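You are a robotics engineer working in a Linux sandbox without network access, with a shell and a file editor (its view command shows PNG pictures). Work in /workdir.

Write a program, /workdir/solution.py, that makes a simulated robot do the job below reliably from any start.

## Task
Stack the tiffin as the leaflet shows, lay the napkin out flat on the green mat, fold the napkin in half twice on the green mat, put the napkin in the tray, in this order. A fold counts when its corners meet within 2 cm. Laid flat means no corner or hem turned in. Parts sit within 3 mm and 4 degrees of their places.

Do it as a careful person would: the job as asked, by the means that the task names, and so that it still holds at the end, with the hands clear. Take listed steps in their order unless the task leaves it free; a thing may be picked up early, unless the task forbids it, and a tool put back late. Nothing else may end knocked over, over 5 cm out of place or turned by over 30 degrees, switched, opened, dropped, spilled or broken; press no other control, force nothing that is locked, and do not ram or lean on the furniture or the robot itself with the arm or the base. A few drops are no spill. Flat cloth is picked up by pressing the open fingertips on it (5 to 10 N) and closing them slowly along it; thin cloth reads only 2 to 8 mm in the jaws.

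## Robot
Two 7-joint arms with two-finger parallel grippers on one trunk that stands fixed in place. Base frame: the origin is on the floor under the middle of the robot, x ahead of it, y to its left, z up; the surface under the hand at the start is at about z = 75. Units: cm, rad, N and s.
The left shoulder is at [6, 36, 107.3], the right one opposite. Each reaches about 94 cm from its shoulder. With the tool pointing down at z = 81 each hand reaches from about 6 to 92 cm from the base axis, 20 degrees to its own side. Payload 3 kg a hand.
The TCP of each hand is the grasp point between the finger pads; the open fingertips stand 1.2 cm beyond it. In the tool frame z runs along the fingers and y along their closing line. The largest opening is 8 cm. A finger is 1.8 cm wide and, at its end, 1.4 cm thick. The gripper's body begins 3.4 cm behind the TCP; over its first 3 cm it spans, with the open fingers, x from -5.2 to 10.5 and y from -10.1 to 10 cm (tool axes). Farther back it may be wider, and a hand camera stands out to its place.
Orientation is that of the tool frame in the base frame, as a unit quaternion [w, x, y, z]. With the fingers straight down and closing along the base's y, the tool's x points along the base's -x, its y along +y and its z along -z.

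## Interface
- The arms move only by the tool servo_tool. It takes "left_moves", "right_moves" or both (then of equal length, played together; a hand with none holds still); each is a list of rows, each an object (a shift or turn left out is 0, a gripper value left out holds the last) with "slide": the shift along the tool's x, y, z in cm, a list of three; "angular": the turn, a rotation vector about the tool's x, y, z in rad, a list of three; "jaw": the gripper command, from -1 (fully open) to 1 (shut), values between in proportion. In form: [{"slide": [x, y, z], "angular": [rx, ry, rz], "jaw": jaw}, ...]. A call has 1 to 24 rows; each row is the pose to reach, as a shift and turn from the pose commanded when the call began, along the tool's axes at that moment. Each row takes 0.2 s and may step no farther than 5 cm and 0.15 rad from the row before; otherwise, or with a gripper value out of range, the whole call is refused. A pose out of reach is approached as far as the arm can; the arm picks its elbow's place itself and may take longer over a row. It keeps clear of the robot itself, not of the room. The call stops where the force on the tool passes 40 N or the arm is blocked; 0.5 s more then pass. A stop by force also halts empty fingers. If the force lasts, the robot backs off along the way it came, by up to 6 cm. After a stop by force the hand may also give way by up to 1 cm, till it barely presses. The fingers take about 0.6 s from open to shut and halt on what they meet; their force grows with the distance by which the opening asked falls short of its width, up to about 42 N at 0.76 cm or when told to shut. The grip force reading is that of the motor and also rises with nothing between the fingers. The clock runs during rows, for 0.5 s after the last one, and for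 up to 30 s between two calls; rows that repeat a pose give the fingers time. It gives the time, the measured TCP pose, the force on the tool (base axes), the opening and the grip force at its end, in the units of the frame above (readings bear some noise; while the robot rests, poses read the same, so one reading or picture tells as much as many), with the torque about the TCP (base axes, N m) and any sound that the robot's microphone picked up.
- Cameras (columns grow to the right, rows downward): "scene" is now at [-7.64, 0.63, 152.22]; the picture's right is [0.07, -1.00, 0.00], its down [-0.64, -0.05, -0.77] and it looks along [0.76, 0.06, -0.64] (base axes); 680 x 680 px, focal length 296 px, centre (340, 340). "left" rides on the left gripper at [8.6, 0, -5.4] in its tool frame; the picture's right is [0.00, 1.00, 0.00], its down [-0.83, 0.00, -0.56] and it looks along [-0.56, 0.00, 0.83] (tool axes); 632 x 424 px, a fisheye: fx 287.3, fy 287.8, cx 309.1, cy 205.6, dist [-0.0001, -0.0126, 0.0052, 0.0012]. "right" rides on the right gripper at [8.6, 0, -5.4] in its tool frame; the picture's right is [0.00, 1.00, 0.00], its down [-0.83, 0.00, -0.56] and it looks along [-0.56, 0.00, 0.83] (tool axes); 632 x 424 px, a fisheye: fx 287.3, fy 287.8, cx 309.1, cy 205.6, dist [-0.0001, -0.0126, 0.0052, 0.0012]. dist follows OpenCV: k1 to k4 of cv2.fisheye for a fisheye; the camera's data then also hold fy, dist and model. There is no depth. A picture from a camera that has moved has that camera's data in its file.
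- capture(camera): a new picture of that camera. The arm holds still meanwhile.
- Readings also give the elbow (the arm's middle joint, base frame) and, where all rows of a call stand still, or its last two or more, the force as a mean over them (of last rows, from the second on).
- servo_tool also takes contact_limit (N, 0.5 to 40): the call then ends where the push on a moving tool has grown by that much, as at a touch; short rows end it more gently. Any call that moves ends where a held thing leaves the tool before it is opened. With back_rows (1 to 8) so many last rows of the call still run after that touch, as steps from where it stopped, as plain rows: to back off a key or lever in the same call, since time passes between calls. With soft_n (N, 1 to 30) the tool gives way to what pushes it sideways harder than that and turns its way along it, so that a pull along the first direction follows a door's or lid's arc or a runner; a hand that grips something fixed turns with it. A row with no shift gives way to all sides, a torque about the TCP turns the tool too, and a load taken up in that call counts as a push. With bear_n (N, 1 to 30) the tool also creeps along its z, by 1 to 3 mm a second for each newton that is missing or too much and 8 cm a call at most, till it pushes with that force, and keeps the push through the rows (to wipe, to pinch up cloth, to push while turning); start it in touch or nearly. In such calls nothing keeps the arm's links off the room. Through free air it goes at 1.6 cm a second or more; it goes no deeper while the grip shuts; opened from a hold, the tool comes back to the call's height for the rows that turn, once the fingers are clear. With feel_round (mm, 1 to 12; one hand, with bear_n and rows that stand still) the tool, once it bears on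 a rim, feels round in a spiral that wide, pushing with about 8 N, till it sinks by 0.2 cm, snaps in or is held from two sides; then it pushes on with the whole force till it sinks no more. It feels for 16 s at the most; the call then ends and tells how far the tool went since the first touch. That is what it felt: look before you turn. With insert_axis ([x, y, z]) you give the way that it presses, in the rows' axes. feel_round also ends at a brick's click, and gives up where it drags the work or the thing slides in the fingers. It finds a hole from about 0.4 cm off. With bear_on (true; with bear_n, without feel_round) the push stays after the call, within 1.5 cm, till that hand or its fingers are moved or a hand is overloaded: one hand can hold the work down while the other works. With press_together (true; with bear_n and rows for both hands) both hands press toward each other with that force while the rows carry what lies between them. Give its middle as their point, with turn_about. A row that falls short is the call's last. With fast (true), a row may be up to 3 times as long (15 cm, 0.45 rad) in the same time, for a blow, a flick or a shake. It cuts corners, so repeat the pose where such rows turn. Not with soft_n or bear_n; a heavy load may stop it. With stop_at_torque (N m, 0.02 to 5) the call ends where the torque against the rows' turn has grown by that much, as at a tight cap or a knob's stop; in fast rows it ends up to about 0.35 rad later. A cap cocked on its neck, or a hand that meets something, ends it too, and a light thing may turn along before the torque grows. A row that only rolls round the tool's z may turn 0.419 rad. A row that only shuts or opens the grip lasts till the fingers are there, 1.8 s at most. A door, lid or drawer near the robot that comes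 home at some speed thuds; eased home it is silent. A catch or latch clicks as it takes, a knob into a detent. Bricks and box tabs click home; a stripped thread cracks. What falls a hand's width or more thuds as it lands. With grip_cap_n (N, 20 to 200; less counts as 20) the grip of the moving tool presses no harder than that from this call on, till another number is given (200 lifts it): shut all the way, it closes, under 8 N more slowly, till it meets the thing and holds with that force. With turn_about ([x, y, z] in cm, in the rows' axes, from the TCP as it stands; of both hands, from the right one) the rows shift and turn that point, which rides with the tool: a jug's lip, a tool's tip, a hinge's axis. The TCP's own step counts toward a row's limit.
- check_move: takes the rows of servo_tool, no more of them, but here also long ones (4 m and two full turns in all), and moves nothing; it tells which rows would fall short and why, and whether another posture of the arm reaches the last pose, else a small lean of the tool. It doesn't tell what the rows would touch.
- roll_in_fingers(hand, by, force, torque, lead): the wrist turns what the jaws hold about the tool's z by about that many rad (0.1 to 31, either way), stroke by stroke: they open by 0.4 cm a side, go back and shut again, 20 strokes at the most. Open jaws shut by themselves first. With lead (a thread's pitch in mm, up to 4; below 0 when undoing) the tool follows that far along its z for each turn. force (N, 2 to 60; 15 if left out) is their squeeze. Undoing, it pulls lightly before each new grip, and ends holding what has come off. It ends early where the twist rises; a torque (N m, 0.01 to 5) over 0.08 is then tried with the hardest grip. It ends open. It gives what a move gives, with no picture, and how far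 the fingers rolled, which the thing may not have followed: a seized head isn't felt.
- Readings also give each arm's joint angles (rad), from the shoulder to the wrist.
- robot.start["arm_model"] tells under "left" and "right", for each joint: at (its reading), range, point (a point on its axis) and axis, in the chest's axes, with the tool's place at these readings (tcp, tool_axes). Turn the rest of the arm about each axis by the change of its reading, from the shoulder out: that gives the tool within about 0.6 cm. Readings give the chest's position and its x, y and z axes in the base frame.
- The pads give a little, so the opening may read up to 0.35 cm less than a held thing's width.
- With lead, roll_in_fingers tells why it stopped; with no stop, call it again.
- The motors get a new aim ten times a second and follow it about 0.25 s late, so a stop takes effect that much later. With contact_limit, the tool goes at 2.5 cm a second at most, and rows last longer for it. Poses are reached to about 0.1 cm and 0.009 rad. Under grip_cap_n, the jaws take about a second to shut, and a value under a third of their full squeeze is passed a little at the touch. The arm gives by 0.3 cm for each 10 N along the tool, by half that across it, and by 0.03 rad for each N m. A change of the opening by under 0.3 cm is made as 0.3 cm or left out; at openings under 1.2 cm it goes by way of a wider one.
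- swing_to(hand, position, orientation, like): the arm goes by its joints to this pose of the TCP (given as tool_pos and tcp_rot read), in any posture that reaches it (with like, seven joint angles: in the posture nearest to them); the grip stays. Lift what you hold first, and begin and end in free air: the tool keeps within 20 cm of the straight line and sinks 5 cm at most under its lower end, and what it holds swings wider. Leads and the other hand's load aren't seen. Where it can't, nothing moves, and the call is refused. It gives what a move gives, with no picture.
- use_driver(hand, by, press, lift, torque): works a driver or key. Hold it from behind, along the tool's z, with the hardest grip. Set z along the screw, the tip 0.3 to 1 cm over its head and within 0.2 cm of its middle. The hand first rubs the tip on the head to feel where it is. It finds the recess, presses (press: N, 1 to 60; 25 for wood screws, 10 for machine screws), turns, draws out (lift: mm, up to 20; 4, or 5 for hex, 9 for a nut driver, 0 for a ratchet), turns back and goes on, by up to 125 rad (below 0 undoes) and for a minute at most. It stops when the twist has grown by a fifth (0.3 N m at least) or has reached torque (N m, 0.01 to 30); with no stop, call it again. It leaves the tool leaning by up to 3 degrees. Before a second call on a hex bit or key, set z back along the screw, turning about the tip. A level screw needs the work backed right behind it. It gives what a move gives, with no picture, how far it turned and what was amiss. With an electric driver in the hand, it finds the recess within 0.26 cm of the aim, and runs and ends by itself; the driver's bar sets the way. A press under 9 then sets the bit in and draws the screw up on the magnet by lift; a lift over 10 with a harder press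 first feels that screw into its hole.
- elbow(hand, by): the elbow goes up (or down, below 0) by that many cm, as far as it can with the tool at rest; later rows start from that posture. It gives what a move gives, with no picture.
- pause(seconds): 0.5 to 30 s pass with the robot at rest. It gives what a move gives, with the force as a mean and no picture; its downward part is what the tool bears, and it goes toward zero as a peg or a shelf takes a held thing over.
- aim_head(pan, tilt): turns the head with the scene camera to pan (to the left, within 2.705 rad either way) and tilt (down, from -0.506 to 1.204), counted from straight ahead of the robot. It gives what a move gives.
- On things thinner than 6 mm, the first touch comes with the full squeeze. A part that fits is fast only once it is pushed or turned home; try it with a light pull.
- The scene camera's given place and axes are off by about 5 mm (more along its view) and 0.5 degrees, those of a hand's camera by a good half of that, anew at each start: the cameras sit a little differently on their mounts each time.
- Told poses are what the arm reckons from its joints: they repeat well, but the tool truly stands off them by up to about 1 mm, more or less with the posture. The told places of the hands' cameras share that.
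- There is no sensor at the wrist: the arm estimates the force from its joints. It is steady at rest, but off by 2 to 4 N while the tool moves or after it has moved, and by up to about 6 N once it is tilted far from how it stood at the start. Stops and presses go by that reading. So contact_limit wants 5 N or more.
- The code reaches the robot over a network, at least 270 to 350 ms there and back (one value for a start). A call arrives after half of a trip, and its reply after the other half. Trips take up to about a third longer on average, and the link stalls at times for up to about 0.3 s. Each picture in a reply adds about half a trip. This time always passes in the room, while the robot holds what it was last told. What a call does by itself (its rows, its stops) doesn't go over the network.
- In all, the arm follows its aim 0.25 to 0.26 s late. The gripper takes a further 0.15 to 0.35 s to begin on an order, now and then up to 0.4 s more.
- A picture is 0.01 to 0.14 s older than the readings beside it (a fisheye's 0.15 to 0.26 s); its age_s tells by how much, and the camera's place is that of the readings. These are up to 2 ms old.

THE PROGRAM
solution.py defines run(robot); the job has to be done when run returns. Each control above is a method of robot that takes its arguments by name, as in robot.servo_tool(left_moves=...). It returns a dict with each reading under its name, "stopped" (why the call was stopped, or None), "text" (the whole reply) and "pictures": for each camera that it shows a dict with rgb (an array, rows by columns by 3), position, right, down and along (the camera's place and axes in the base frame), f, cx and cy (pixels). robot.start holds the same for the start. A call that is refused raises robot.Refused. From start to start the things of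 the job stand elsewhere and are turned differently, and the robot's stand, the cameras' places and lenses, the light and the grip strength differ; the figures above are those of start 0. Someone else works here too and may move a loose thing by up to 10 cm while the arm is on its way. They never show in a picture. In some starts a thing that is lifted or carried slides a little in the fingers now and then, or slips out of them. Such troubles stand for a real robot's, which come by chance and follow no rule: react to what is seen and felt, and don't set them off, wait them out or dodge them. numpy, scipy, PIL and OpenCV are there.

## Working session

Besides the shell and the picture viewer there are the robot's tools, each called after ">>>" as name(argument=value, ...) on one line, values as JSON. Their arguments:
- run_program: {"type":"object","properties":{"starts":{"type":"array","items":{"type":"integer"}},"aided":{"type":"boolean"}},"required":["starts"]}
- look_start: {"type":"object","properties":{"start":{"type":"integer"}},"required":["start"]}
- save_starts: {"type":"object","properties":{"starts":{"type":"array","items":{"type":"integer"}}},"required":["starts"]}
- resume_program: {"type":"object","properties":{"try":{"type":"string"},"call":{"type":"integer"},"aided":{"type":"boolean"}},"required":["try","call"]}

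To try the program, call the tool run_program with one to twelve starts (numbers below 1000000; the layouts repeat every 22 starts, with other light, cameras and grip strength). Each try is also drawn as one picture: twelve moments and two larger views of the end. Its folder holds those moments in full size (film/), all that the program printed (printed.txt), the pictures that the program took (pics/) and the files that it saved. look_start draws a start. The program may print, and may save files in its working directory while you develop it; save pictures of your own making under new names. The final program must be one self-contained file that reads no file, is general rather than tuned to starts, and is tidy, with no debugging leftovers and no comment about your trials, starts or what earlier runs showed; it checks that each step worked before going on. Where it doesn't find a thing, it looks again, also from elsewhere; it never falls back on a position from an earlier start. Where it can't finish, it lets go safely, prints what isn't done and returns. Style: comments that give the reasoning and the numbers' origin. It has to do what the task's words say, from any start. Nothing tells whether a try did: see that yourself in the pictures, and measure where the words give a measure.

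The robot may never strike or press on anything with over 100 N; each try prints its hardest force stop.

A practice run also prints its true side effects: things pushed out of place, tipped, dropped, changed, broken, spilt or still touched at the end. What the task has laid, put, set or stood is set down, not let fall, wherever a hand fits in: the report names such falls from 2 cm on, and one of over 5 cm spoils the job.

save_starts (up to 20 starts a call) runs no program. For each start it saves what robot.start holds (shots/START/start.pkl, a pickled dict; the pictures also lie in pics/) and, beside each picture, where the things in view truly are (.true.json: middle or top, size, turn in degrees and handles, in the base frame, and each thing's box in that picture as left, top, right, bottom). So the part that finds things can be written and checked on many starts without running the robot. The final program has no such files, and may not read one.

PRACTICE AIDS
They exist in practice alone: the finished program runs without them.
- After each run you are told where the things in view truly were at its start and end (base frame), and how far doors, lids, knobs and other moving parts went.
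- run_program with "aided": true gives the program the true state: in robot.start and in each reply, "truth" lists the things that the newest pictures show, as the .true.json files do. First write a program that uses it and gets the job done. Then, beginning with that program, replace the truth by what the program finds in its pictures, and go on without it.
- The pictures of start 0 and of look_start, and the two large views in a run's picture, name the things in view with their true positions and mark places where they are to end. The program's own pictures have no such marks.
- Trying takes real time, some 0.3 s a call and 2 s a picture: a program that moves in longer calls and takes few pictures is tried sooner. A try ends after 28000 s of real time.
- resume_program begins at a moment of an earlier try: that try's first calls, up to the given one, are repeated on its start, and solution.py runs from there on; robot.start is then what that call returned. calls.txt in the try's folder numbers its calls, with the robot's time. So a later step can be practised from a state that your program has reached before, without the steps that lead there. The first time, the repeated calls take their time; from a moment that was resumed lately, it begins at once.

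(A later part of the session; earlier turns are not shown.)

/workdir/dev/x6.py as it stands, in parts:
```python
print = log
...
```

```bash
cd /workdir; cat src/f_sight.py; cat src/e_tiffin.py
```

```text
# ---------------------------------------------------------------- seeing the napkin and the tray

NAPKIN = 27.2       # its side, measured lying flat
PITCH = 2.92        # nine pale stripes, 0.9 wide, run each way this far apart
MARGINS = (1.45, 2.4)       # from the outer stripes' middles to the hems
TRAY = 21.0         # the tray's side, with walls 0.6 thick and 2.8 high round a floor 0.5 thick
TRAY_RIM, TRAY_FLOOR = TABLE + 2.8, TABLE + 0.5


def redness(rgb):
    """About 0.45 on the napkin's checks, and near 0 or below on steel, wood, food and the mat in any light."""
    r, g, b = np.moveaxis(rgb + 6.0, -1, 0)
    return (r - g) / (r + g) - (g - b) / (g + b)


def disc(radius):
    return cv2.getStructuringElement(cv2.MORPH_ELLIPSE, (2 * round(radius) + 1,) * 2)


def edge_in_lane(border, through, out, width=0.9):
    """The farthest point along `out` that the border reaches within a lane through the given point."""
    offsets = border - through
    aside = np.abs(offsets @ across(out))
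    return through + out * (offsets[aside <= max(width, aside.min())] @ out).max()


Tip = collections.namedtuple('Tip', 'place out likeness')


class Sight:
    """The napkin's outline as a picture shows it from above."""

    def __init__(self, picture, centre, z=MAT + 0.15):
        self.plan = plan = Plan(centre, 32.0, 0.125)
        seen = picture.sees(plan.at(z))
        self.red = cv2.GaussianBlur(redness(picture.colours(plan.at(z))) * seen, (0, 0), 0.8)
        checks = self.red[self.red > 0.15]
        level = 0.45 * np.percentile(checks, 75) if len(checks) > 300 else 1.0
        # The pale stripes between the checks are 0.9 wide.
        mask = cv2.morphologyEx((self.red > level).astype(np.uint8), cv2.MORPH_OPEN, disc(1))
        mask = cv2.morphologyEx(mask, cv2.MORPH_CLOSE, disc(1.0 / plan.cell))
        self.border, self.area = plan.outline(mask)
        self.found = self.area > 40
        if self.found:
            self.centre = self.border.mean(0)
            self.whole = plan.read(cv2.erode(seen.astype(np.uint8), disc(4), borderValue=0), self.border).min() > 0.5

    def tips(self):
        """The points that stick out of the outline, as Tip(place, outward direction, likeness to a true corner)."""
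        steps = np.linalg.norm(np.diff(self.border, axis=0), axis=1)
        run = np.r_[0.0, np.cumsum(steps)]
        ring = np.stack([np.interp(np.arange(0, run[-1], 0.2), run, xy) for xy in self.border.T], 1)
        chords = [np.roll(ring, shift, 0) - ring for shift in (-17, 17)]       # 3.4 cm to either side
        bend = np.array([(bearing(behind) - bearing(ahead)) % (2 * PI) for ahead, behind in zip(*chords)])
        tips = []
        for k in np.flatnonzero((bend == ndimage.minimum_filter1d(bend, 21, mode='wrap')) & (bend < 2.4)):
            edges = [np.roll(ring, -k, 0)[way * np.arange(4, 20)] for way in (1, -1)]
            ways = np.array([unit(edge[8:].mean(0) - edge[:8].mean(0)) for edge in edges])
            likeness = 0.0
            if abs(ways[0] @ ways[1]) < 0.6:
                vertex = np.linalg.solve([across(way) for way in ways],
                                         [across(way) @ edge.mean(0) for way, edge in zip(ways, edges)])
                likeness = self.likeness(vertex, ways) if dist(vertex, ring[k]) < 1.2 else 0.0
            tips.append(Tip(ring[k], -unit(chords[0][k] / np.linalg.norm(chords[0][k]) + unit(chords[1][k])), likeness))
        return tips

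    def likeness(self, vertex, ways):
        """How well the checks between two edges match those at a corner (a correlation).

        The stripes are 0.9 wide and 2.92 apart, and the first is centred 1.45 or 2.4 inside a hem.
        A fold's edge seldom runs along the stripes, and more seldom at such a distance.
        """
        steps = np.arange(0.4, 4.6, 0.2)
        patch = self.plan.read(self.red, vertex + steps[:, None, None] * ways[0] + steps[:, None] * ways[1])
        bands = [np.clip(2.5 * np.abs(nearest_turn(steps - first, 0, 2.92)) - 0.6, 0, 1)
                 for first in (1.25, 1.45, 1.65, 2.2, 2.4, 2.6)]
        return max(np.corrcoef(patch.ravel(), np.outer(a, b).ravel())[0, 1] for a in bands for b in bands)


def quadratic(xy):
    x, y = np.moveaxis(xy / 14.0, -1, 0)
    return np.stack([np.ones_like(x), x, y, x * x, x * y, y * y], -1)


class Square:
    """Where the hems of a mostly open napkin would lie with nothing turned in, read from its stripes."""

    def __init__(self, sight):
        self.origin = sight.centre
        inside = cv2.fillPoly(np.zeros(sight.red.shape, np.uint8),
                              [np.round((sight.border - sight.plan.origin) / sight.plan.cell)[:, ::-1].astype(np.int32)], 1)
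        depth = (cv2.distanceTransform(inside, cv2.DIST_L2, 5) * sight.plan.cell)[::2, ::2]
        xy, red, cell = sight.plan.xy[::2, ::2] - self.origin, sight.red[::2, ::2], 2 * sight.plan.cell
        body = depth > 0.4
        pale = (red[body].mean() - red) * body
        spectrum = np.abs(np.fft.fft2(pale * depth, (512, 512)))
        waves = np.stack(np.meshgrid(*[2 * PI * np.fft.fftfreq(512, cell)] * 2, indexing='ij'), -1)
        spectrum[np.abs(np.linalg.norm(waves, axis=-1) * PITCH / (2 * PI) - 1) > 0.15] = 0
        first = waves.reshape(-1, 2)[spectrum.argmax()]
        second = waves.reshape(-1, 2)[(spectrum * (np.abs(waves @ first) < 0.5 * first @ first)).argmax()]
        points, models, follows = xy[body], [], True
        for wave in (first, second):
            beat = ndimage.gaussian_filter(pale * np.exp(-1j * xy @ wave), 1.5 / cell)[body]
            model, miss = self.follow(points, beat)
            model[1:3] += wave * 14.0
            models.append(model * PITCH / (2 * PI))
            follows &= np.abs(miss) < 0.7
        self.fit = follows.mean()
        # Where the stripes break off short of the outline, that is a flap's fold and no hem.
        trust = 0.3 + follows[spatial.cKDTree(points).query(sight.border - self.origin)[1]]
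        border = quadratic(sight.border - self.origin) @ np.transpose(models)
        low = np.array([self.first_hem(run, trust + 0.2 * (sight.border[:, 0] < self.origin[0])) for run in border.T])
        self.back = np.linalg.lstsq(quadratic(quadratic(points) @ np.transpose(models) - low - NAPKIN / 2), points, rcond=None)[0]
        self.excess = np.abs(border - low - NAPKIN / 2).max() - NAPKIN / 2
        ring = np.array([(-1, -1), (1, -1), (1, 1), (-1, 1)]) * NAPKIN / 2
        if np.linalg.det(self.back[1:3]) < 0:
            ring = ring[::-1]
        # Side 0 faces the robot, then come the right, the far and the left side; side k runs from corner k to k + 1.
        self.ring = np.roll(ring, -np.argmin(self.place(ring + np.roll(ring, -1, 0))[:, 0]), 0)
        self.corners = self.place(self.ring)
        self.centre = self.corners.mean(0)
        self.hems = np.array([self.on_side(k, share) for k in range(4) for share in np.arange(0, 1, 1 / 14)])
        offsets = self.hems[:, None] - sight.border
        self.feet = sight.border[np.linalg.norm(offsets, axis=-1).argmin(1)]
        self.gaps = np.linalg.norm(self.hems - self.feet, axis=1) * (sight.plan.read(inside, self.hems) < 0.5)

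    @staticmethod
    def follow(points, beat):
        """The stripes' phase as a quadratic, grown from the middle outwards; and what it misses by."""
        terms, radius = quadratic(points), np.linalg.norm(points, axis=1)
        model = np.r_[np.angle(beat[radius < 3].sum()), np.zeros(5)]
        stiffness = np.diag([0, 0.01, 0.01, 0.3, 0.3, 0.3]) * np.abs(beat).mean() * 50
        for reach in np.repeat([4, 6, 8, 10, 12, 15, 20], 3):
            miss = np.angle(beat * np.exp(-1j * terms @ model))
            weights = np.abs(beat) * np.exp(-(miss / 0.7) ** 2) * (radius < reach)
            model += np.linalg.solve(terms.T * weights @ terms + stiffness + 1e-9 * np.eye(6), terms.T @ (weights * miss) - stiffness @ model)
        return model, miss

    @staticmethod
    def first_hem(run, weights):
        """Of the places that the stripes allow for the hems, that which most of the outline keeps to."""
        def merit(low):
            beyond = np.abs(run - low - NAPKIN / 2) - NAPKIN / 2
            return weights @ (np.exp(-(beyond / 0.45) ** 2) - 2.0 * (beyond > 0.8))

        return max((PITCH * n - margin for n in range(-9, 1) for margin in MARGINS), key=merit)

    def place(self, uv):
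        return self.origin + quadratic(np.asarray(uv, float)) @ self.back

    def on_side(self, k, share):
        return self.place(self.ring[k] + (self.ring[(k + 1) % 4] - self.ring[k]) * share)


class Quad:
    """Four straight sides fitted to an outline.

    Side 0 faces the robot, then come the right, the far and the left side; side k runs from corner k to k + 1.
    """

    def __init__(self, border):
        self.border = border
        centre, turn, size = bounding_box(border)
        self.out, reach = [], []
        for k in range(4):
            out = heading(turn + PI + k * PI / 2)
            lanes = np.linspace(-0.35, 0.35, 15) * size[(k + 1) % 2]
            edge = np.array([edge_in_lane(border, centre + across(out) * lane, out, 0.3) for lane in lanes])
            slopes = [(b - a) @ out / ((b - a) @ across(out)) for a, b in itertools.combinations(edge, 2)]
            self.out.append(unit(out - across(out) * np.clip(np.median(slopes), -0.4, 0.4)))
            reach.append(np.median(edge @ self.out[k]))
        self.corners = np.array([np.linalg.solve([self.out[k - 1], self.out[k]], [reach[k - 1], reach[k]])
                                 for k in range(4)])
        self.centre = self.corners.mean(0)
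        self.lengths = np.linalg.norm(np.roll(self.corners, -1, 0) - self.corners, axis=1)
        self.gaps = np.linalg.norm(border - self.corners[:, None], axis=-1).min(1)      # corners turned in
        self.excess = (border @ np.transpose(self.out) - reach).max()                   # flaps sticking out

    def on_side(self, k, share):
        return self.corners[k] + (self.corners[(k + 1) % 4] - self.corners[k]) * share


def find_tray(picture, centre):
    """(middle, turn) of the tray, the one large orange-brown square on the table; or None."""
    plan = Plan(centre, 32.0, 0.2)
    rgb = cv2.GaussianBlur(picture.colours(plan.at(TRAY_RIM)), (0, 0), 1.0) + 6.0
    wood = (rgb[..., 0] > 1.4 * rgb[..., 2]) & (rgb[..., 0] > 1.1 * rgb[..., 1]) & (redness(rgb) < 0.15)
    border, area = plan.outline(ndimage.binary_opening(wood & picture.sees(plan.at(TRAY_RIM)), iterations=2))
    if area < 100:
        return None
    middle, turn, size = bounding_box(border)
    return (middle, turn) if np.abs(size - TRAY).max() < 1.8 else None


# ---------------------------------------------------------------- the tiffin

# The order is the leaflet's. Sizes were measured in pictures and by touch; heights count from the table.
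PARTS = ('rice tin', 'dal tin', 'stew tin', 'lid')
NEST = 3.9          # a tin is 4.6 high and sinks 0.7 into the one below
FLOOR = 0.3         # the carrier's base plate
BASE = circle(4.52, 0.4)
FRAME = joined(line((6.1, -2.5, 7.5), (6.1, 2.5, 7.5)),     # the bail hangs towards x, the posts stand along y
               *(line((x, y, 2.0), (x, y, 12.0)) for x in (-0.8, 0.8) for y in (-5.0, 5.0)))

# The wire of a part's rim, that rim's height, the radius and height of the grip, the opening for it,
# and the least swing in the fingers that a picture shows for sure (the fingers hide half of the lid).
Kind = collections.namedtuple('Kind', 'rim height radius grip opening swing')
# A tin is pinched by its wall, with the fingertips just short of the food; the lid by its knob (2.3 wide).
TIN = Kind(joined(circle(4.55, 0.0), circle(4.67, 0.0)), height=4.58, radius=4.64, grip=4.2, opening=2.0, swing=0.07)
LID = Kind(circle(4.76, 0.0, 64), height=0.8, radius=0.0, grip=3.0, opening=5.0, swing=0.14)


def kind_of(name):
    return LID if name == 'lid' else TIN


def food_in(pictures, xy):
    """Green and blue as shares of red are about 0.45 and 0.2 in stew, 0.75 and 0.2 in dal, 0.95 and 0.9 in rice."""
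    red, green, blue = colour_at(pictures, xy, 2.0, TABLE + 3.5)
    return 'rice tin' if blue > 0.6 * red else 'dal tin' if green > 0.6 * red else 'stew tin'


def has_knob(pictures, xy):
    """The black knob is about half as bright as the lid round it."""
    return colour_at(pictures, xy, 0.5, TABLE + 3.4).sum() < 0.7 * colour_at(pictures, xy, 3.0, TABLE + 1.4).sum()


def find_parts(pictures, centre, half):
    """{name: xy} of the tins and the lid. True rims fit by 0.4 and more, chance ones by 0.3 at most."""
    found = {}
    for fit, xy in best_places(pictures, TIN.rim, centre, half, 6, TABLE + TIN.height):
        if fit > 0.33:
            found.setdefault(food_in(pictures, xy), xy)
    for fit, xy in best_places(pictures, LID.rim, centre, half, 6, TABLE + LID.height):
        if fit > 0.3 and has_knob(pictures, xy):
            found.setdefault('lid', xy)
    return found


def top_ring(count):
    """The topmost circle of the carrier with so many parts in it."""
    kind = kind_of(PARTS[count - 1])
    return kind.rim + [0, 0, FLOOR + NEST * (count - 1) + kind.height] if count else BASE


def find_stack(pictures, count, centre, half):
    """(fit, axis, the way that the bail hangs): the ring gives likely places, posts and bail decide."""
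    ring = top_ring(count)
    return max((fit_turning(pictures, joined(ring, FRAME), xy) for _, xy in best_places(pictures, ring, centre, half, 6)),
               key=lambda found: found[0])


class Tiffin:
    """Stacks the tins and the lid in the carrier, with the hand on whose side it stands."""

    def __init__(self, cell):
        self.cell, self.arms = cell, cell.arms
        self.hand = self.axis = self.bail = None
        self.places = {}
        self.count = 0

    def stack(self):
        if not any(self.look_round(hand) for hand in HANDS):
            raise GiveUp('the carrier is not to be seen')
        failures = 0
        while self.count < len(PARTS):
            name = PARTS[self.count]
            if name in self.places and self.put_on(name):
                continue
            failures += 1
            if failures > 12 or not self.look_round(self.hand):
                raise GiveUp(f'the {name} could not be stacked')
        if not (self.press_home() or self.press_home()):
            raise GiveUp('the lid does not go down')

    def look_round(self, hand):
        """Finds the carrier and the loose parts anew, if need be from three more sides. True if the carrier is seen."""
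        side, seen = SIDE[hand], False
        centre = self.cell.mat[:2] + (0, 32 * side)
        for turns in ((1.2, 0.0, -1.2), (-0.6, 1.6, 0.6)):
            pictures = [self.cell.look(hand, centre + shift, 32, side * turn)
                        for turn, shift in zip(turns, ((0, 4 * side), (-9, -2 * side), (6, -6 * side)))]
            places = find_parts(pictures, centre, (32, 28))
            # A part that is nowhere on the table may have got into the carrier without being seen there.
            counts = [self.count] + [self.count + 1] * (self.hand is not None and PARTS[self.count] not in places)
            (fit, axis, bail), count = max(((find_stack(pictures, count, centre, (26, 22)), count) for count in counts),
                                           key=lambda found: found[0][0])
            if fit > 0.27:      # the carrier fits by 0.35 and more, other things by 0.22 at most
                self.hand, self.axis, self.bail, self.count, seen = hand, axis, bail, count, True
                self.places = {name: xy for name, xy in places.items() if name in PARTS[count:] and dist(xy, axis) > 5}
                self.note_obstacles()
                if len(self.places) == len(PARTS) - count:
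                    break
        return seen

    def note_obstacles(self):
        posts = box_points((-0.8, 0.8), (-5.6, 5.6), (1, 14), (2, 2, 10))
        bail = box_points((1, 6.4), (-5.6, 5.6), (7, 11.5), (4, 7, 2))
        tins = [circle(4.8, FLOOR + NEST * k + 0.7)[0] for k in range(self.count + 1)]
        obstacles = self.cell.obstacles
        obstacles['tiffin'] = turned(np.concatenate([posts, bail] + tins), self.bail) + lifted(self.axis, TABLE)
        for name in PARTS:
            obstacles.pop(name, None)
        for name, xy in self.places.items():
            obstacles[name] = np.r_[circle(4.8, kind_of(name).height)[0], [[0, 0, 3.5]]] + lifted(xy, TABLE)

    def plan(self, name):
        """The hand's pose for taking the part and its yaw for setting it in, or None.

        A tin goes in held on the side away from the bail, where the gripper's body passes between the posts.
        The lid can lie so far off that the fingers have to lean.
        """
        kind, hand, xy = kind_of(name), self.hand, self.places[name]
        easy = azimuth(hand, self.axis) - 0.7 * SIDE[hand]      # the middle of the wrist's range
        leans = (0.0,) if kind is TIN else (0.0, 0.2, 0.4, 0.6, -0.2, -0.4, -0.6)
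        best, best_merit = None, -math.inf
        for yaw, side, lean in itertools.product(np.arange(-4.5, 4.5, 0.13), (1, -1), leans):
            take = pose(xy + across(heading(yaw)) * side * kind.radius, TABLE + kind.grip, yaw, heading(yaw) * lean)
            yaw_in = nearest_turn(self.bail + side * PI / 2, easy) if kind is TIN else nearest_turn(self.bail, yaw, PI)
            if not reaches(hand, take) or not reaches(hand, pose(self.axis, TABLE + 8, yaw_in)):
                continue
            gap = self.cell.clearance(take, kind.opening, ignore=(name,))
            merit = min(gap, 3.0) - 3 * abs(lean) - 0.2 * abs(yaw - yaw_in) - 0.2 * abs(yaw - easy)
            if gap > 0.4 and merit > best_merit:
                best, best_merit = (take, yaw_in), merit
        return best

    def take(self, name):
        """Looks at the part from just above, follows it if it has moved, and grips it. Gives the plan, or None."""
        arms, hand, kind = self.arms, self.hand, kind_of(name)
        for _ in range(3):
            plan = self.plan(name)
            if plan is None:
                return None
            take, yaw_in = plan
            self.cell.travel(hand, shifted(take, z=take[2] + 5), opening=kind.opening)
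            picture = self.cell.picture(hand)
            fit, xy = best_places([picture], kind.rim, self.places[name], 2.0, z=TABLE + kind.height)[0]
            if fit < 0.27:
                return None
            shift, self.places[name] = xy - self.places[name], xy
            if np.linalg.norm(shift) < 0.8:
                take = shifted(take, shift)
                if arms.go(hand, shifted(take, z=take[2] + 3), take, step=1.0, contact_limit=6):
                    arms.jaws([hand], 0, 0)
                    if arms.holds(hand):
                        return take, yaw_in
                    arms.jaws([hand], kind.opening)
                return None
        return None

    def put_on(self, name):
        """Takes the part to the carrier and sets it in. True if it is then seen in its place."""
        arms, hand, kind = self.arms, self.hand, kind_of(name)
        plan = self.take(name)
        if plan is None:
            return False
        take, yaw_in = plan
        rim = turned(lifted(self.places.pop(name), TABLE + kind.height) - take[:3], yaw_in - take[3])
        put = pose(self.axis - rim[:2], TABLE + FLOOR + NEST * self.count + kind.grip, yaw_in,
                   turned(lifted(take[4:], 0.0), yaw_in - take[3]))
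        if not (self.cell.travel(hand, shifted(put, z=OVER), step=2.5) and self.set_in(put, kind, rim)):
            if arms.holds(hand):
                self.cell.travel(hand, shifted(take, z=take[2] + 3), step=2.5)
                arms.touch([hand], take[2] - 1.0)
            self.let_go(kind)
            return False
        self.let_go(kind)
        fit, xy = best_places([self.cell.picture(hand)], top_ring(self.count + 1), self.axis, 1.5)[0]
        if fit < 0.27 or dist(xy, self.axis) > 0.8:
            return False
        # Only a shift beyond a part's play in its seat (1.5 mm) means that the carrier has moved.
        self.axis = self.axis + unit(xy - self.axis) * max(dist(xy, self.axis) - 0.15, 0.0)
        self.count += 1
        self.note_obstacles()
        return True

    def press_home(self):
        """A light push on the knob seats a lid that has wedged askew. True if it is then down."""
        arms, hand = self.arms, self.hand
        knob = pose(self.axis, TABLE + FLOOR + 3 * NEST + 3.5 + TIP, arms.at[hand][3])
        self.cell.travel(hand, shifted(knob, z=knob[2] + 1.8), opening=0)
        arms.touch([hand], knob[2] - 0.8)
        ring = [shifted(knob, heading(turn) * 0.15, arms.at[hand][2]) for turn in np.arange(8) * PI / 2]
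        arms.play({hand: [(p, None) for p in ring + [arms.at[hand]] * 2]}, bear_n=8)
        high = arms.at[hand][2] - knob[2]
        arms.rise([hand], OVER)
        return abs(high) < 0.5

    def let_go(self, kind):
        self.arms.jaws([self.hand], kind.opening - 0.5, None)
        self.arms.rise([self.hand], OVER, step=2.5)

    def set_in(self, put, kind, rim):
        """Lowers the held part to its seat, unless it has swung in the fingers or the carrier has gone."""
        arms, hand = self.arms, self.hand
        picture = self.cell.picture(hand)
        fit, slide, swing = fit_in_hand(picture, kind.rim + rim)
        if not arms.holds(hand) or fit > 0.2 and abs(swing) > kind.swing:
            return False
        if fit > 0.2 and np.linalg.norm(slide) > 0.35:      # less than that is within the fit's own error
            put = shifted(put, -slide[:2], put[2] - slide[2])
        picture.hide(arms.at[hand][:3] + rim + np.r_[circle(4.8, 0.0)[0], circle(4.8, -kind.height)[0]])
        if best_places([picture], top_ring(self.count), self.axis, 0.3)[0][0] < 0.15:
            return False
        z = TABLE + 14.5 + kind.grip
        for shift in (0.0, 0.3, -0.3):
            aim = shifted(put, heading(self.bail) * shift)
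            arms.go(hand, shifted(aim, z=max(z, arms.at[hand][2])), shifted(aim, z=z))
            self.lower(aim, kind)
            high = arms.at[hand][2] - put[2]
            # On its seat it stops within 0.3 of the height reckoned, on the rim below it 0.7 higher.
            if not arms.holds(hand) or not 0.45 < high < 1.3:
                return arms.holds(hand) and -0.7 < high <= 0.45
            z = put[2] + 2.0
            arms.rise([hand], z)
        return False

    def lower(self, put, kind):
        """Lowers the held part till it bears.

        The posts leave a tin 1 mm a side, and one that comes 3 mm off their middle wedges in their flared
        ends (12.5 to 14 high). A wiggle lets it slide in; a smaller one does the same at the seat.
        """
        along, sideways = heading(self.bail), across(heading(self.bail))
        rows, z = [], self.arms.at[self.hand][2]
        while z > put[2] - 0.8:
            foot, phase = z - kind.grip - TABLE, len(rows) * PI / 2
            flare = np.interp(foot, (10.8, 12.0, 13.6, 14.4), (0.0, 0.33, 0.33, 0.0)) * (kind is TIN)
            nest = np.interp(z - put[2], (0.0, 0.4, 1.0, 1.3), (0.0, 0.15, 0.15, 0.0))
            rows.append((shifted(put, sideways * flare * math.sin(phase) + along * nest * math.cos(phase), z), None))
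            z -= 0.15 if flare or z < put[2] + 1.8 else 0.5
        self.arms.play({self.hand: rows}, contact_limit=6)
```

```bash
cd /workdir; for s in 50 24; do echo == $s; sed -n '/FLAT/,$p' runs/060_start$s/log.txt | cut -c1-230; done; cat dev/z.py
```

```text
== 50
FLAT 317.7
> fold_across
   . gather True (0.85 0.27)
   after gather
  pic17 r t338 53.8,-2.7,0.1 75.2,-2.9,0.9 76.7,24.5,0.4 54.6,24.3,0.1 open 0.8 top 2.1 sides [21.4 27.4 22.1 27. ] max 35.6
   . lay True (0.23 0.27)
   after sweep
  pic18 r t354 66.0,-3.5,0.1 67.0,-3.5,0.1 65.0,23.5,0.1 66.2,23.7,0.2 open 0.47 top 2.2 sides [ 1.  27.1  1.2 27.2] max 27.2
  pic19 l t365 66.0,-3.5,0.1 67.0,-3.5,0.1 65.0,23.5,0.1 66.2,23.7,0.2 open 0.47 top 2.2 sides [ 1.  27.1  1.2 27.2] max 27.2
strip [64.84 23.96 66.19 -3.43 78.2  -2.68 78.2  23.96] [27.42 12.03 26.63 13.36] [0.83 0.26 0.46 0.12] 0.35
> fold_along
fold_along left [0.   0.   0.   0.03 0.   0.  ]
   . gather True (0.32 3.47)
   after gather
  pic20 l t380 65.9,-3.1,0.1 67.0,-3.5,0.1 68.6,20.5,0.9 67.8,19.2,1.8 open 0.41 top 2.9 sides [ 1.2 24.1  1.8 22.4] max 24.1
   after sweep
  pic21 l t394 66.0,-3.5,0.1 67.1,-3.6,0.1 66.9,-2.3,1.9 67.0,-2.2,1.7 open 0.25 top 4.0 sides [1.1 2.2 0.2 2.3] max 2.3
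  pic22 r t405 66.0,-3.5,0.1 67.1,-3.6,0.1 66.9,-2.3,1.9 67.0,-2.2,1.7 open 0.25 top 4.0 sides [1.1 2.2 0.2 2.3] max 2.3
   after stroke
  pic23 r t422 66.0,-3.7,0.1 67.1,-3.6,0.1 65.8,-2.7,0.7 66.6,-3.5,1.2 open 0.26 top 2.9 sides [1.1 1.7 1.2 1.3] max 1.7
iron True
   after stroke
  pic24 l t448 66.0,-3.8,0.1 67.1,-3.6,0.1 65.6,-2.5,0.6 66.9,-3.6,1.3 open 0.26 top 2.3 sides [1.1 1.9 1.8 1.5] max 1.9
iron True
  pic25 r t458 66.0,-3.8,0.1 67.1,-3.6,0.1 65.6,-2.5,0.6 66.9,-3.6,1.3 open 0.26 top 2.3 sides [1.1 1.9 1.8 1.5] max 1.9
   after stroke
  pic26 r t475 66.0,-3.5,0.1 67.1,-3.6,0.1 65.3,-2.2,0.7 66.7,-2.9,1.3 open 0.25 top 2.5 sides [1.1 2.4 1.7 1.5] max 2.4
iron True
  pic27 r t480 66.0,-3.5,0.1 67.1,-3.6,0.1 65.3,-2.2,0.7 66.7,-2.9,1.3 open 0.25 top 2.5 sides [1.1 2.4 1.7 1.5] max 2.4
quarter [65.16  9.94 65.48 -3.41 77.99 -2.37 78.42 10.2 ] [13.36 12.55 12.58 13.26] [0.44 0.57 0.11 0.28] 0.21
> put_in_tray
  pic28 r t483 66.0,-3.5,0.1 67.1,-3.6,0.1 65.3,-2.2,0.7 66.7,-2.9,1.3 open 0.25 top 2.5 sides [1.1 2.4 1.7 1.5] max 2.4
   . gather True (0.45 7.83)
   after gather
  pic29 l t504 66.0,-4.0,0.1 67.1,-3.8,0.1 65.6,-2.4,0.7 66.8,-3.5,1.3 open 0.2 top 3.2 sides [1.1 2.1 1.7 1.5] max 2.1
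   . lay True (0.43 7.83)
   after sweep
  pic30 l t522 54.7,-24.5,0.4 57.2,-23.8,0.4 53.2,-23.4,0.9 55.3,-24.9,1.4 open 0.25 top 3.8 sides [2.6 4.1 2.6 1.2] max 4.1
  pic31 r t532 54.7,-24.5,0.4 57.2,-23.8,0.4 53.2,-23.4,0.9 55.3,-24.9,1.4 open 0.25 top 3.8 sides [2.6 4.1 2.6 1.2] max 4.1
laid [ 51.5  -11.9   53.55 -25.36  66.2  -22.4   64.42  -9.99] [13.62 12.99 12.53 13.06] [0.52 1.62 0.22 0.28] 0.34
== 24
FLAT 303.0
> fold_across
   . gather True (0.63 0.23)
   after gather
  pic17 r t321 53.8,-12.9,0.3 54.8,14.6,0.1 77.4,14.3,0.1 74.7,-12.9,1.7 open 0.8 top 2.8 sides [27.5 22.6 27.4 20.9] max 36.0
   . lay True (0.23 0.21)
   after sweep
  pic18 r t336 67.3,-13.4,0.5 64.9,13.9,0.7 64.6,14.4,0.8 67.8,-12.8,0.1 open 0.49 top 1.4 sides [27.4  0.6 27.4  0.9] max 27.9
  pic19 r t347 67.3,-13.4,0.5 64.9,13.9,0.7 64.6,14.4,0.8 67.8,-12.8,0.1 open 0.49 top 1.4 sides [27.4  0.6 27.4  0.9] max 27.9
strip [ 64.51  14.4   67.41 -13.47  79.8  -11.27  77.37  15.06] [28.01 12.59 26.45 12.88] [0.37 0.33 0.09 0.15] 0.85
> fold_along
fold_along left [0.  0.  0.  0.1 0.  0. ]
   . gather True (0.27 7.96)
   after gather
  pic20 l t369 67.2,-13.2,0.6 69.3,10.9,1.5 69.1,12.0,2.9 67.8,-12.8,0.1 open 0.42 top 3.4 sides [24.2  1.8 25.   0.9] max 25.4
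   after sweep
  pic21 l t382 67.4,-13.7,0.7 69.7,-8.3,2.7 69.8,-9.7,3.6 67.8,-12.8,0.1 open 0.26 top 4.6 sides [6.2 1.7 5.1 1.2] max 6.2
  pic22 r t392 67.4,-13.7,0.7 69.7,-8.3,2.7 69.8,-9.7,3.6 67.8,-12.8,0.1 open 0.26 top 4.6 sides [6.2 1.7 5.1 1.2] max 6.2
   after stroke
  pic23 r t409 67.4,-13.7,0.6 69.5,-12.2,1.2 67.8,-12.4,0.7 67.8,-12.9,0.1 open 0.26 top 2.7 sides [2.6 1.8 0.8 1. ] max 2.6
iron True
   after stroke
  pic24 r t424 67.4,-13.7,0.6 69.7,-12.1,1.3 67.5,-12.2,0.8 67.8,-12.9,0.1 open 0.26 top 2.5 sides [2.9 2.3 1.  1. ] max 2.9
iron True
  pic25 r t428 67.4,-13.7,0.6 69.7,-12.1,1.3 67.5,-12.2,0.8 67.8,-12.9,0.1 open 0.26 top 2.5 sides [2.9 2.3 1.  1. ] max 2.9
   after stroke
  pic26 r t445 67.4,-13.8,0.6 69.6,-11.7,1.0 67.4,-11.8,1.0 67.8,-12.9,0.1 open 0.27 top 2.4 sides [3.1 2.2 1.5 1.1] max 3.1
iron True
  pic27 r t449 67.4,-13.8,0.6 69.6,-11.7,1.0 67.4,-11.8,1.0 67.8,-12.9,0.1 open 0.27 top 2.4 sides [3.1 2.2 1.5 1.1] max 3.1
quarter [ 65.44   0.47  67.37 -13.65  80.64 -11.11  77.89   1.9 ] [14.26 13.51 13.29 12.53] [0.3  0.32 0.09 0.08] 0.64
> put_in_tray
  pic28 r t452 67.4,-13.8,0.6 69.6,-11.7,1.0 67.4,-11.8,1.0 67.8,-12.9,0.1 open 0.27 top 2.4 sides [3.1 2.2 1.5 1.1] max 3.1
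   . gather True (4.46 0.4)
   after gather
  pic29 r t468 67.5,-14.2,0.6 69.5,-11.7,1.3 67.5,-11.8,0.6 67.9,-13.2,0.1 open 0.21 top 3.3 sides [3.3 2.1 1.5 1.2] max 3.3
   . lay True (4.46 0.36)
   after sweep
  pic30 r t486 51.2,-35.4,0.7 54.1,-33.9,1.6 52.0,-33.2,1.1 53.7,-34.1,0.3 open 0.26 top 2.8 sides [3.4 2.3 2.1 2.8] max 3.4
  pic31 r t489 51.2,-35.4,0.7 54.1,-33.9,1.6 52.0,-33.2,1.1 53.7,-34.1,0.3 open 0.26 top 2.8 sides [3.4 2.3 2.1 2.8] max 3.4
laid [ 55.39 -22.09  51.19 -35.26  63.75 -38.73  67.86 -26.1 ] [13.82 13.03 13.28 13.1 ] [0.47 0.28 0.18 0.05] 0.74
# usage: z.py RUN cols half px start:pic ...   (circles: where the true corners appear)
import sys; sys.path.insert(0,'/workdir/dev')
from off import *
ims=[]
for a in sys.argv[5:]:
    s,ns=a.split(':')
    for n in ns.split(','):
        P,C=shot('%s_start%s'%(sys.argv[1],s),int(n)); S=Sight(P,C[:,:2].mean(0))
        ims.append(zoom(P,C,S.centre if S.found else C[:,:2].mean(0),float(sys.argv[3]),float(sys.argv[4]),s+':'+n))
sheet('/workdir/v/a.png',ims,int(sys.argv[2]))
```

```bash
cd /workdir; rm -f v/a.png; python3 dev/z.py 060 4 11 18 50:22,25,27,31 24:22,25,27,31; python3 -c "
from PIL import Image; print(Image.open('/workdir/v/a.png').size)"; cat dev/off.py | head -50
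```

```text
(1592, 796)
"""offline helpers: load the program's parts and saved pictures"""
import glob, json, sys, os
_src = ''.join(open(f).read() for f in sorted(glob.glob('/workdir/src/*.py')))
exec(compile(_src, 'src', 'exec'))
np.set_printoptions(suppress=True, linewidth=200, precision=2)
def load(path, opening=8.0, mount=np.zeros(6)):
    path = path.replace('.png', '')
    d = json.load(open(path + '.json'))
    for k in ('position', 'right', 'down', 'along', 'dist'): d[k] = np.array(d[k], float)
    d['rgb'] = cv2.imread(path + '.png')[:, :, ::-1].copy()
    C = np.array([d['right'], d['down'], d['along']]).T
    c, s = math.cos(CAMERA_TILT), math.sin(CAMERA_TILT)
    L = np.array([[0, 1, 0], [-c, 0, -s], [-s, 0, c]]).T
    R = C @ L.T
    q = Rotation.from_matrix(R).as_quat()
    p = pose_from(d['position'] - R @ CAMERA, [q[3], *q[:3]], 0)
    P = Picture(d, p, opening, mount); P.path = path
    return P
def things(start):
    o = {}
    for f in ('scene', 'left', 'right'):
        for t in json.load(open(f'/workdir/shots/{start % 22}/pics/000_{f}.true.json'))['things']:
            o[t['name']] = np.array(t.get('centre', t.get('top')), float)
    return o
def pics(run, hand=None):
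    return [f for f in sorted(glob.glob(f'/workdir/runs/{run}/pics/*_{hand or "*t"}.png')) if not os.path.basename(f).startswith('000')]
def sheet(out, ims, cols):
    h = max(i.shape[0] for i in ims); w = max(i.shape[1] for i in ims)
    W = np.zeros((h * ((len(ims) + cols - 1) // cols), w * cols, 3), np.uint8)
    for k, i in enumerate(ims): W[k // cols * h:k // cols * h + i.shape[0], k % cols * w:k % cols * w + i.shape[1]] = np.clip(i, 0, 255)
    cv2.imwrite(out, W[:, :, ::-1])
import re
def cal(run):
    L=[load(f) for f in pics(run,'left')[:5]]; R=[load(f) for f in pics(run,'right')[:4]]
    return calibrate({'left':L[1:],'right':R},rough_mat(L[0]))
def truths(run):
    """picture path -> {name: (centre, tilt)} from the log"""
    lines=[l for l in open(f'/workdir/runs/{run}/log.txt') if l.startswith('  pic')]
    return {f:{m[0].strip():(np.array(eval(m[1])),float(m[2])) for m in re.findall(r'([a-z ]+) (\[[^\]]*\]) (\d+)\|',l[6:])} for f,l in zip(pics(run),lines)}
def draw(S, pic, label='', box=None, px=7, marks=()):
    c = S.centre if box is None else np.array(box[:2]); h = 23 if box is None else box[2]
    pl = Plan(c, h, 1 / px); im = np.ascontiguousarray(np.clip(pic.colours(pl.at(MAT + .15)) * 1.15, 0, 255)[::-1, ::-1]).astype(np.uint8); n = im.shape[0] - 1
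    uv = lambda p: (int(round(n - (p[1] - pl.origin[1]) * px)), int(round(n - (p[0] - pl.origin[0]) * px)))
    for s in getattr(S, 'sides', []):
        cv2.line(im, uv(s.start + s.out * .5), uv(s.end + s.out * .5), (0, 255, 255) if s.hem > 0.4 else (255, 255, 0) if s.hem > 0.1 else (0, 0, 255), 1)
        if s.length > 9: cv2.putText(im, '%.0f' % s.length, uv((s.start + s.end) / 2 + s.out * 2), 0, 0.35, (255, 255, 255), 1)
    for m in marks: cv2.circle(im, uv(m), 3, (255, 0, 255), -1)
    cv2.putText(im, '%s A%.0f %s' % (label, S.area, '' if getattr(S, 'whole', 0) else 'cut'), (3, 12), 0, 0.4, (255, 255, 0), 1)
    return im
def naps(run):
```

View /workdir/v/a.png

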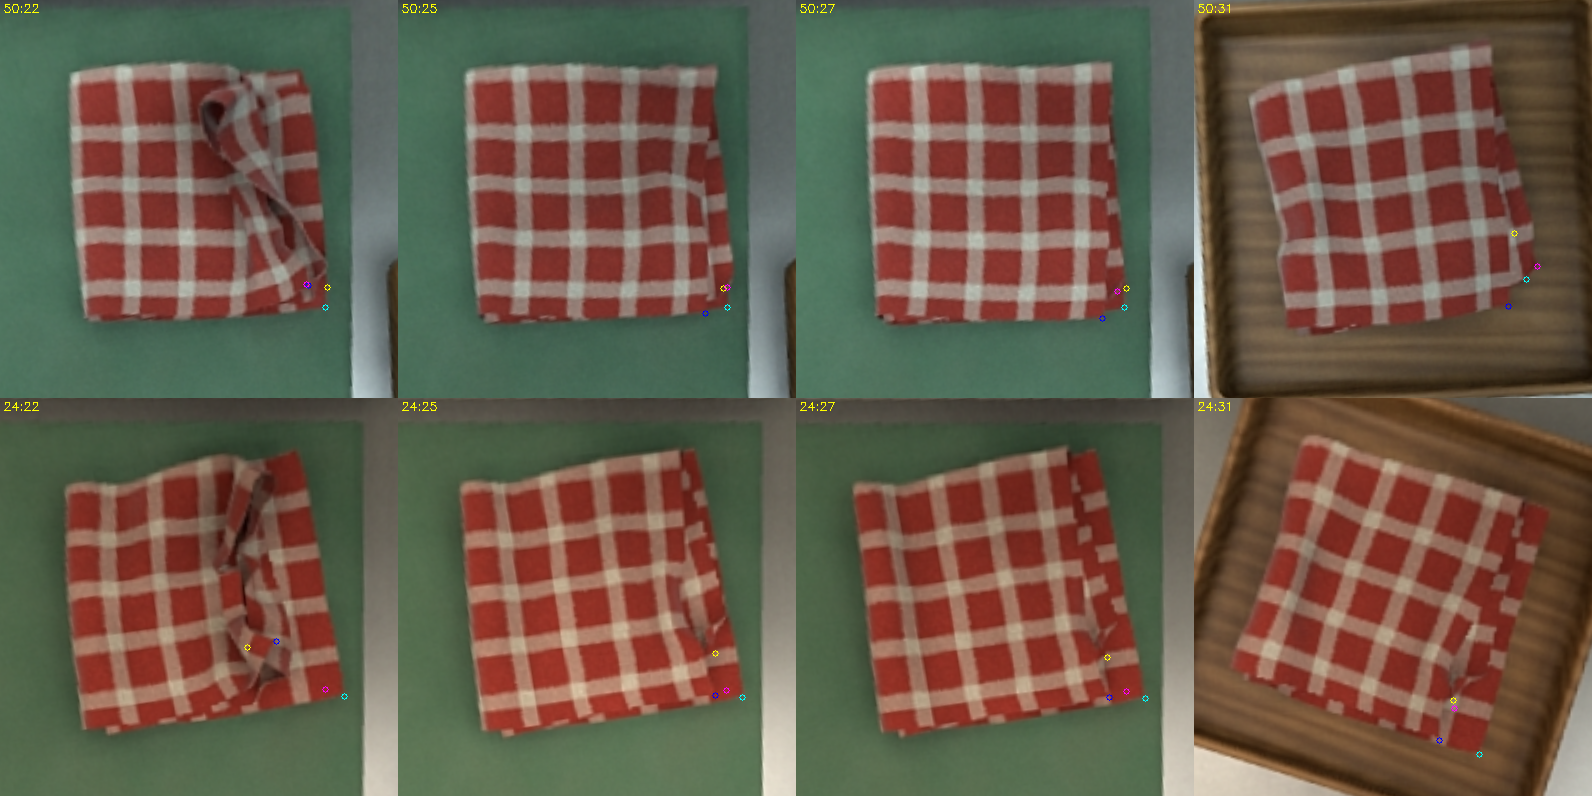

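```bash
cd /workdir; cut -c1-330 runs/060_start41/log.txt | head -40; echo; cut -c1-300 runs/060_start45/log.txt | grep '!!' | head; grep -h '^mat' runs/060_start*/log.txt | head -3; grep -n "def view_pose" -A16 src/*.py; grep -n "def stretch" -A12 src/*.py; grep -n "def azimuth" -A4 src/*.py
```

```text
mat [66.57 22.5   0.01 32.33 34.84] mounts [[(0.1961), (0.1427), (-0.3858), (0.0042), (0.0053), (-0.0076)], [(-0.1057), (0.0747), (-0.3911), (0.0018), (0.008), (-0.0031)]]
  pic10 r t55 83.0,-4.0,0.1 88.5,-10.9,-0.1 91.6,-20.3,-0.1 76.7,-13.1,-0.1 open 0.26 top 5.5 sides [ 8.8  9.9 16.5 11.1] max 18.4
  pic11 r t58 83.0,-4.0,0.1 88.5,-10.9,-0.1 91.6,-20.3,-0.1 76.7,-13.1,-0.1 open 0.26 top 5.5 sides [ 8.8  9.9 16.5 11.1] max 18.4
> open_up
tip right ([ 74.94 -14.02] [-0.93  0.37] 0.75)
   . gather True (8.01 0.21)
  pic12 l t89 57.8,15.7,0.1 59.1,28.4,0.1 50.9,13.5,0.0 39.4,10.5,2.8 open 0.4 top 4.7 sides [12.8 17.  12.2 19.3] max 26.8
tips 272.84 ((1.2 0.49) (5.63 0.0) (18.99 0.0) (24.48 0.62) (29.07 0.91) (21.88 0.0))
second ([58.84 28.19] [0.67 0.74] 0.91) [56.37 27.33 76.55  0.74  0.    0.  ] 4.5
   !! 103.8 ['stopped in row 16 (left hand): the force on the tool passed its limit at 40 N (the readings are from after the stop); the commanded pose is now the measured one']
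   . gather True (0.21 0.21)
tight 26.85 29.89 (1.0 0.1 -0.1) (2.1 1.0 -0.4)
   . lay True (0.21 0.21)
   !! 138.7 ['right hand out of reach, approached as far as the arm can: row 14 (row 14: the arm would meet the other arm; short by 0.6 cm and 0.07 rad)']
  pic13 r t138 56.0,20.7,0.8 76.3,33.8,3.2 59.3,17.0,1.2 75.3,8.6,2.1 open 0.44 top 3.5 sides [24.3 24.  18.1 22.8] max 25.2
tips 310.23 ((22.61 0.59) (28.18 0.0) (23.99 0.7) (1.14 0.24))
second ([56.19 20.87] [-1.   -0.04] 0.59) [58.83 21.15 76.55  0.54  0.    0.  ] 4.5
   !! 141.0 ['right hand out of reach, approached as far as the arm can: row 2 (row 2: the arm would meet the other arm; short by 4.1 cm and 0.052 rad)']
   . gather False (0.21 5.39)
  pic14 l t158 56.0,20.7,0.8 77.4,33.9,2.6 59.3,17.0,1.2 75.3,8.6,2.1 open 0.45 top 2.9 sides [25.2 24.8 18.1 22.8] max 25.4
> open_up
tip right ([56.32 20.75] [-1.   -0.06] 0.68)
   . gather True (8.01 0.21)
  pic15 l t195 37.0,8.3,5.6 59.1,15.9,0.5 60.0,33.6,0.1 53.9,17.8,1.8 open 0.44 top 5.6 sides [23.9 17.7 17.  19.8] max 34.6
tips 299.45 ((23.86 0.62) (33.56 0.72) (31.48 0.36) (0.23 0.0))
second ([59.97 15.75] [ 0.92 -0.39] 0.62) [57.39 15.94 76.55  0.31  0.    0.  ] 4.5
   !! 208.0 ["left hand out of reach, approached as far as the arm can: row 7 (row 7: the arm would meet the robot's body; short by 0.1 cm and 0.0 rad)"]
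   . gather False (3.29 0.21)
  pic16 l t230 36.0,4.4,1.7 59.1,15.9,0.5 60.0,33.6,0.1 53.8,16.3,0.9 open 0.45 top 2.7 sides [25.8 17.7 18.4 21.4] max 37.8
GIVEUP time

   !! 104.1 ["left hand out of reach, approached as far as the arm can: row 14 (row 14: the arm would meet the robot's body; short by 0.6 cm and 0.0 rad)"]
mat [66.62  2.37 -0.   32.34 34.82] mounts [[(-0.3104), (0.5413), (0.1702), (0.0049), (0.0025), (0.0052)], [(-0.0754), (0.573), (0.0383), (0.0035), (0.0026), (-0.0049)]]
mat [66.62  2.54  0.   32.36 34.88] mounts [[(0.1426), (0.2028), (0.0193), (0.0058), (-0.0017), (-0.0028)], [(0.0649), (0.5559), (-0.1606), (0.0085), (0.0052), (0.0002)]]
mat [66.54  2.57  0.   32.26 34.77] mounts [[(0.0563), (0.0661), (0.6202), (0.0026), (0.0006), (-0.0017)], [(-0.0499), (0.4854), (0.1998), (0.0027), (0.0044), (-0.0059)]]
src/b_camera.py:24:def view_pose(hand, target, height, turn=0.0, back=0.0):
src/b_camera.py-25-    """A pose with the camera `height` over the table and `back` short of the target, or as near as it gets.
src/b_camera.py-26-
src/b_camera.py-27-    The fingers hide what lies over 15 degrees ahead of the camera's axis, so it aims 10 degrees beyond.
src/b_camera.py-28-    """
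src/b_camera.py-29-    yaw = azimuth(hand, target) + turn
src/b_camera.py-30-    for back in np.arange(back, 45.0):
src/b_camera.py-31-        p = pose((0, 0), 0, yaw, heading(yaw) * (math.atan2(back, height) + 0.17 - CAMERA_TILT))
src/b_camera.py-32-        p[:3] = np.r_[target[:2] - back * heading(yaw), TABLE + height] - tool_axes(p) @ CAMERA
src/b_camera.py-33-        if stretch(hand, p) < 69.5:
src/b_camera.py-34-            break
src/b_camera.py-35-    return p
src/b_camera.py-36-
src/b_camera.py-37-
src/b_camera.py-38-class Plan:
src/b_camera.py-39-    """A grid over a part of the table: rows run along x, columns along y."""
src/b_camera.py-40-
src/b_camera.py:9:def stretch(hand, p):
src/b_camera.py-10-    """Distance from shoulder to wrist, which is 71.9 for a straight arm.
src/b_camera.py-11-
src/b_camera.py-12-    By the arm model the wrist lies 21 cm behind the TCP and 8.8 cm off the tool's axis.
src/b_camera.py-13-    """
src/b_camera.py-14-    fingers = tool_axes(p)[:, 2]
src/b_camera.py-15-    d = p[:3] - 21.0 * fingers - SHOULDER[hand]
src/b_camera.py-16-    along = d @ fingers
src/b_camera.py-17-    return math.hypot(along, math.sqrt(max(d @ d - along ** 2, 0.0)) - 8.8)
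src/b_camera.py-18-
src/b_camera.py-19-
src/b_camera.py-20-def azimuth(hand, xy):
src/b_camera.py-21-    return bearing(np.asarray(xy)[:2] - SHOULDER[hand][:2])
src/b_camera.py:20:def azimuth(hand, xy):
src/b_camera.py-21-    return bearing(np.asarray(xy)[:2] - SHOULDER[hand][:2])
src/b_camera.py-22-
src/b_camera.py-23-
src/b_camera.py-24-def view_pose(hand, target, height, turn=0.0, back=0.0):
```

```bash
cd /workdir; for s in 22 45 24 26 27 50 29 30 53 58 37 41; do echo "== $s"; grep -h '!!' runs/060_start$s/log.txt | cut -c1-260 | head -6; done
```

```text
== 22
== 45
   !! 104.1 ["left hand out of reach, approached as far as the arm can: row 14 (row 14: the arm would meet the robot's body; short by 0.6 cm and 0.0 rad)"]
== 24
== 26
== 27
== 50
== 29
   !! 324.5 ['stopped in row 5 (left hand): the force on the tool passed its limit at 40 N (the readings are from after the stop); the commanded pose is now the measured one']
   !! 326.4 ['stopped in row 6 (left hand): the force on the tool passed its limit at 40 N (the readings are from after the stop); the commanded pose is now the measured one']
   !! 328.1 ['stopped in row 4 (left hand): the force on the tool passed its limit at 40 N (the readings are from after the stop); the commanded pose is now the measured one']
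== 30
   !! 227.2 ['stopped in row 4 (left hand): the force on the tool passed its limit at 40 N (the readings are from after the stop); the commanded pose is now the measured one']
== 53
   !! 311.5 ['stopped in row 5 (left hand): the held thing left the tool; the commanded pose is now the measured one']
   !! 322.3 ['stopped in row 5 (right hand): the held thing left the tool; the commanded pose is now the measured one']
== 58
== 37
== 41
   !! 103.8 ['stopped in row 16 (left hand): the force on the tool passed its limit at 40 N (the readings are from after the stop); the commanded pose is now the measured one']
   !! 138.7 ['right hand out of reach, approached as far as the arm can: row 14 (row 14: the arm would meet the other arm; short by 0.6 cm and 0.07 rad)']
   !! 141.0 ['right hand out of reach, approached as far as the arm can: row 2 (row 2: the arm would meet the other arm; short by 4.1 cm and 0.052 rad)']
   !! 208.0 ["left hand out of reach, approached as far as the arm can: row 7 (row 7: the arm would meet the robot's body; short by 0.1 cm and 0.0 rad)"]
```

```bash
cd /workdir; ls runs/060_start30; grep -n -B6 -A3 "!! 227.2" runs/060_start30/log.txt | cut -c1-260; grep -n -B5 -A5 "!! 324.5" runs/060_start29/log.txt | cut -c1-260;  grep -n -B5 -A9 "!! 311.5" runs/060_start53/log.txt | cut -c1-260; awk '$0 ~ /22[3-9]\./' runs/060_start30/calls.txt | cut -c1-300; cat runs/060_start30/printed.txt | head
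```

```text
calls.txt
film
film.png
log.txt
pics
printed.txt
solution.py
18-   . lay True (0.22 0.25)
19-  pic14 r t190 51.8,-11.9,0.4 58.5,9.7,0.1 75.5,13.7,1.0 76.4,-11.1,1.0 open 0.64 top 2.7 sides [22.6 17.5 24.8 24.6] max 34.9
20-> draw_home
21-drag {'left': ([58.73,  9.31]), 'right': ([ 51.98, -11.81])} [-7.    4.57]
22-  pic15 r t213 52.0,-12.0,0.5 51.8,13.9,0.1 77.1,11.4,0.6 76.3,-10.9,1.3 open 0.81 top 3.4 sides [25.9 25.4 22.3 24.3] max 34.9
23-draw_home {'left': ([52. , 13.5]), 'right': ([ 52.  , -11.87])} {'left': np.float64(6.7), 'right': np.float64(6.7)}
24:   !! 227.2 ['stopped in row 4 (left hand): the force on the tool passed its limit at 40 N (the readings are from after the stop); the commanded pose is now the measured one']
25-   . gather False (0.19 0.0)
26-  pic16 r t254 54.0,-12.6,0.4 54.6,13.9,0.1 77.0,11.4,0.6 76.3,-10.9,1.3 open 0.75 top 3.3 sides [26.5 22.5 22.3 22.4] max 33.2
27-> draw_home
29-  pic16 r t290 76.0,0.7,0.1 51.1,0.8,0.1 51.4,28.0,0.5 74.8,24.7,3.2 open 0.88 top 3.2 sides [24.9 27.2 23.8 24.2] max 36.8
30-tips 568.61 ((32.17 0.92) (21.99 0.39) (12.64 0.0) (9.27 0.71) (3.71 0.0) (7.63 0.0) (24.46 0.41))
31-  pic17 l t309 76.0,0.7,0.1 51.1,0.9,0.1 51.4,28.0,0.5 76.6,25.4,1.5 open 0.9 top 1.6 sides [24.9 27.1 25.4 24.7] max 36.8
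32-> draw_home
33-draw_home {'left': ([51.61, 27.87]), 'right': ([51.11,  1.37])} {'left': np.float64(6.7), 'right': np.float64(6.7)}
34:   !! 324.5 ['stopped in row 5 (left hand): the force on the tool passed its limit at 40 N (the readings are from after the stop); the commanded pose is now the measured one']
35-   !! 326.4 ['stopped in row 6 (left hand): the force on the tool passed its limit at 40 N (the readings are from after the stop); the commanded pose is now the measured one']
36-   !! 328.1 ['stopped in row 4 (left hand): the force on the tool passed its limit at 40 N (the readings are from after the stop); the commanded pose is now the measured one']
37-   . gather True (0.2 0.2)
38-tight 21.77 22.84 (-1.2 -0.7 -2.1) (0.2 0.7 1.0)
39-   . lay True (0.2 0.2)
28-stroke 42 0.55 [78.65 24.15] [0.73 0.68]
29-  pic16 l t296 51.3,-2.8,0.6 51.3,24.8,0.1 78.5,24.3,0.1 76.1,-2.5,1.3 open 0.93 top 1.4 sides [27.6 27.2 26.9 24.8] max 38.4
30-square 698.01 0.97 0.54 [0.35 1.   0.68 0.64] 11.41
31-FLAT 296.2
32-> fold_across
33:   !! 311.5 ['stopped in row 5 (left hand): the held thing left the tool; the commanded pose is now the measured one']
34-   . gather True (0.23 0.72)
35-   after gather
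36-  pic17 r t320 51.8,-2.0,0.5 54.2,25.5,0.1 75.7,25.1,0.3 74.5,-2.3,1.5 open 0.82 top 2.5 sides [27.6 21.5 27.5 22.7] max 36.1
37-   !! 322.3 ['stopped in row 5 (right hand): the held thing left the tool; the commanded pose is now the measured one']
38-   . lay False (0.22 0.0)
84 224.2 s servo_tool
85 225.6 s servo_tool
86 227.2 s servo_tool
```

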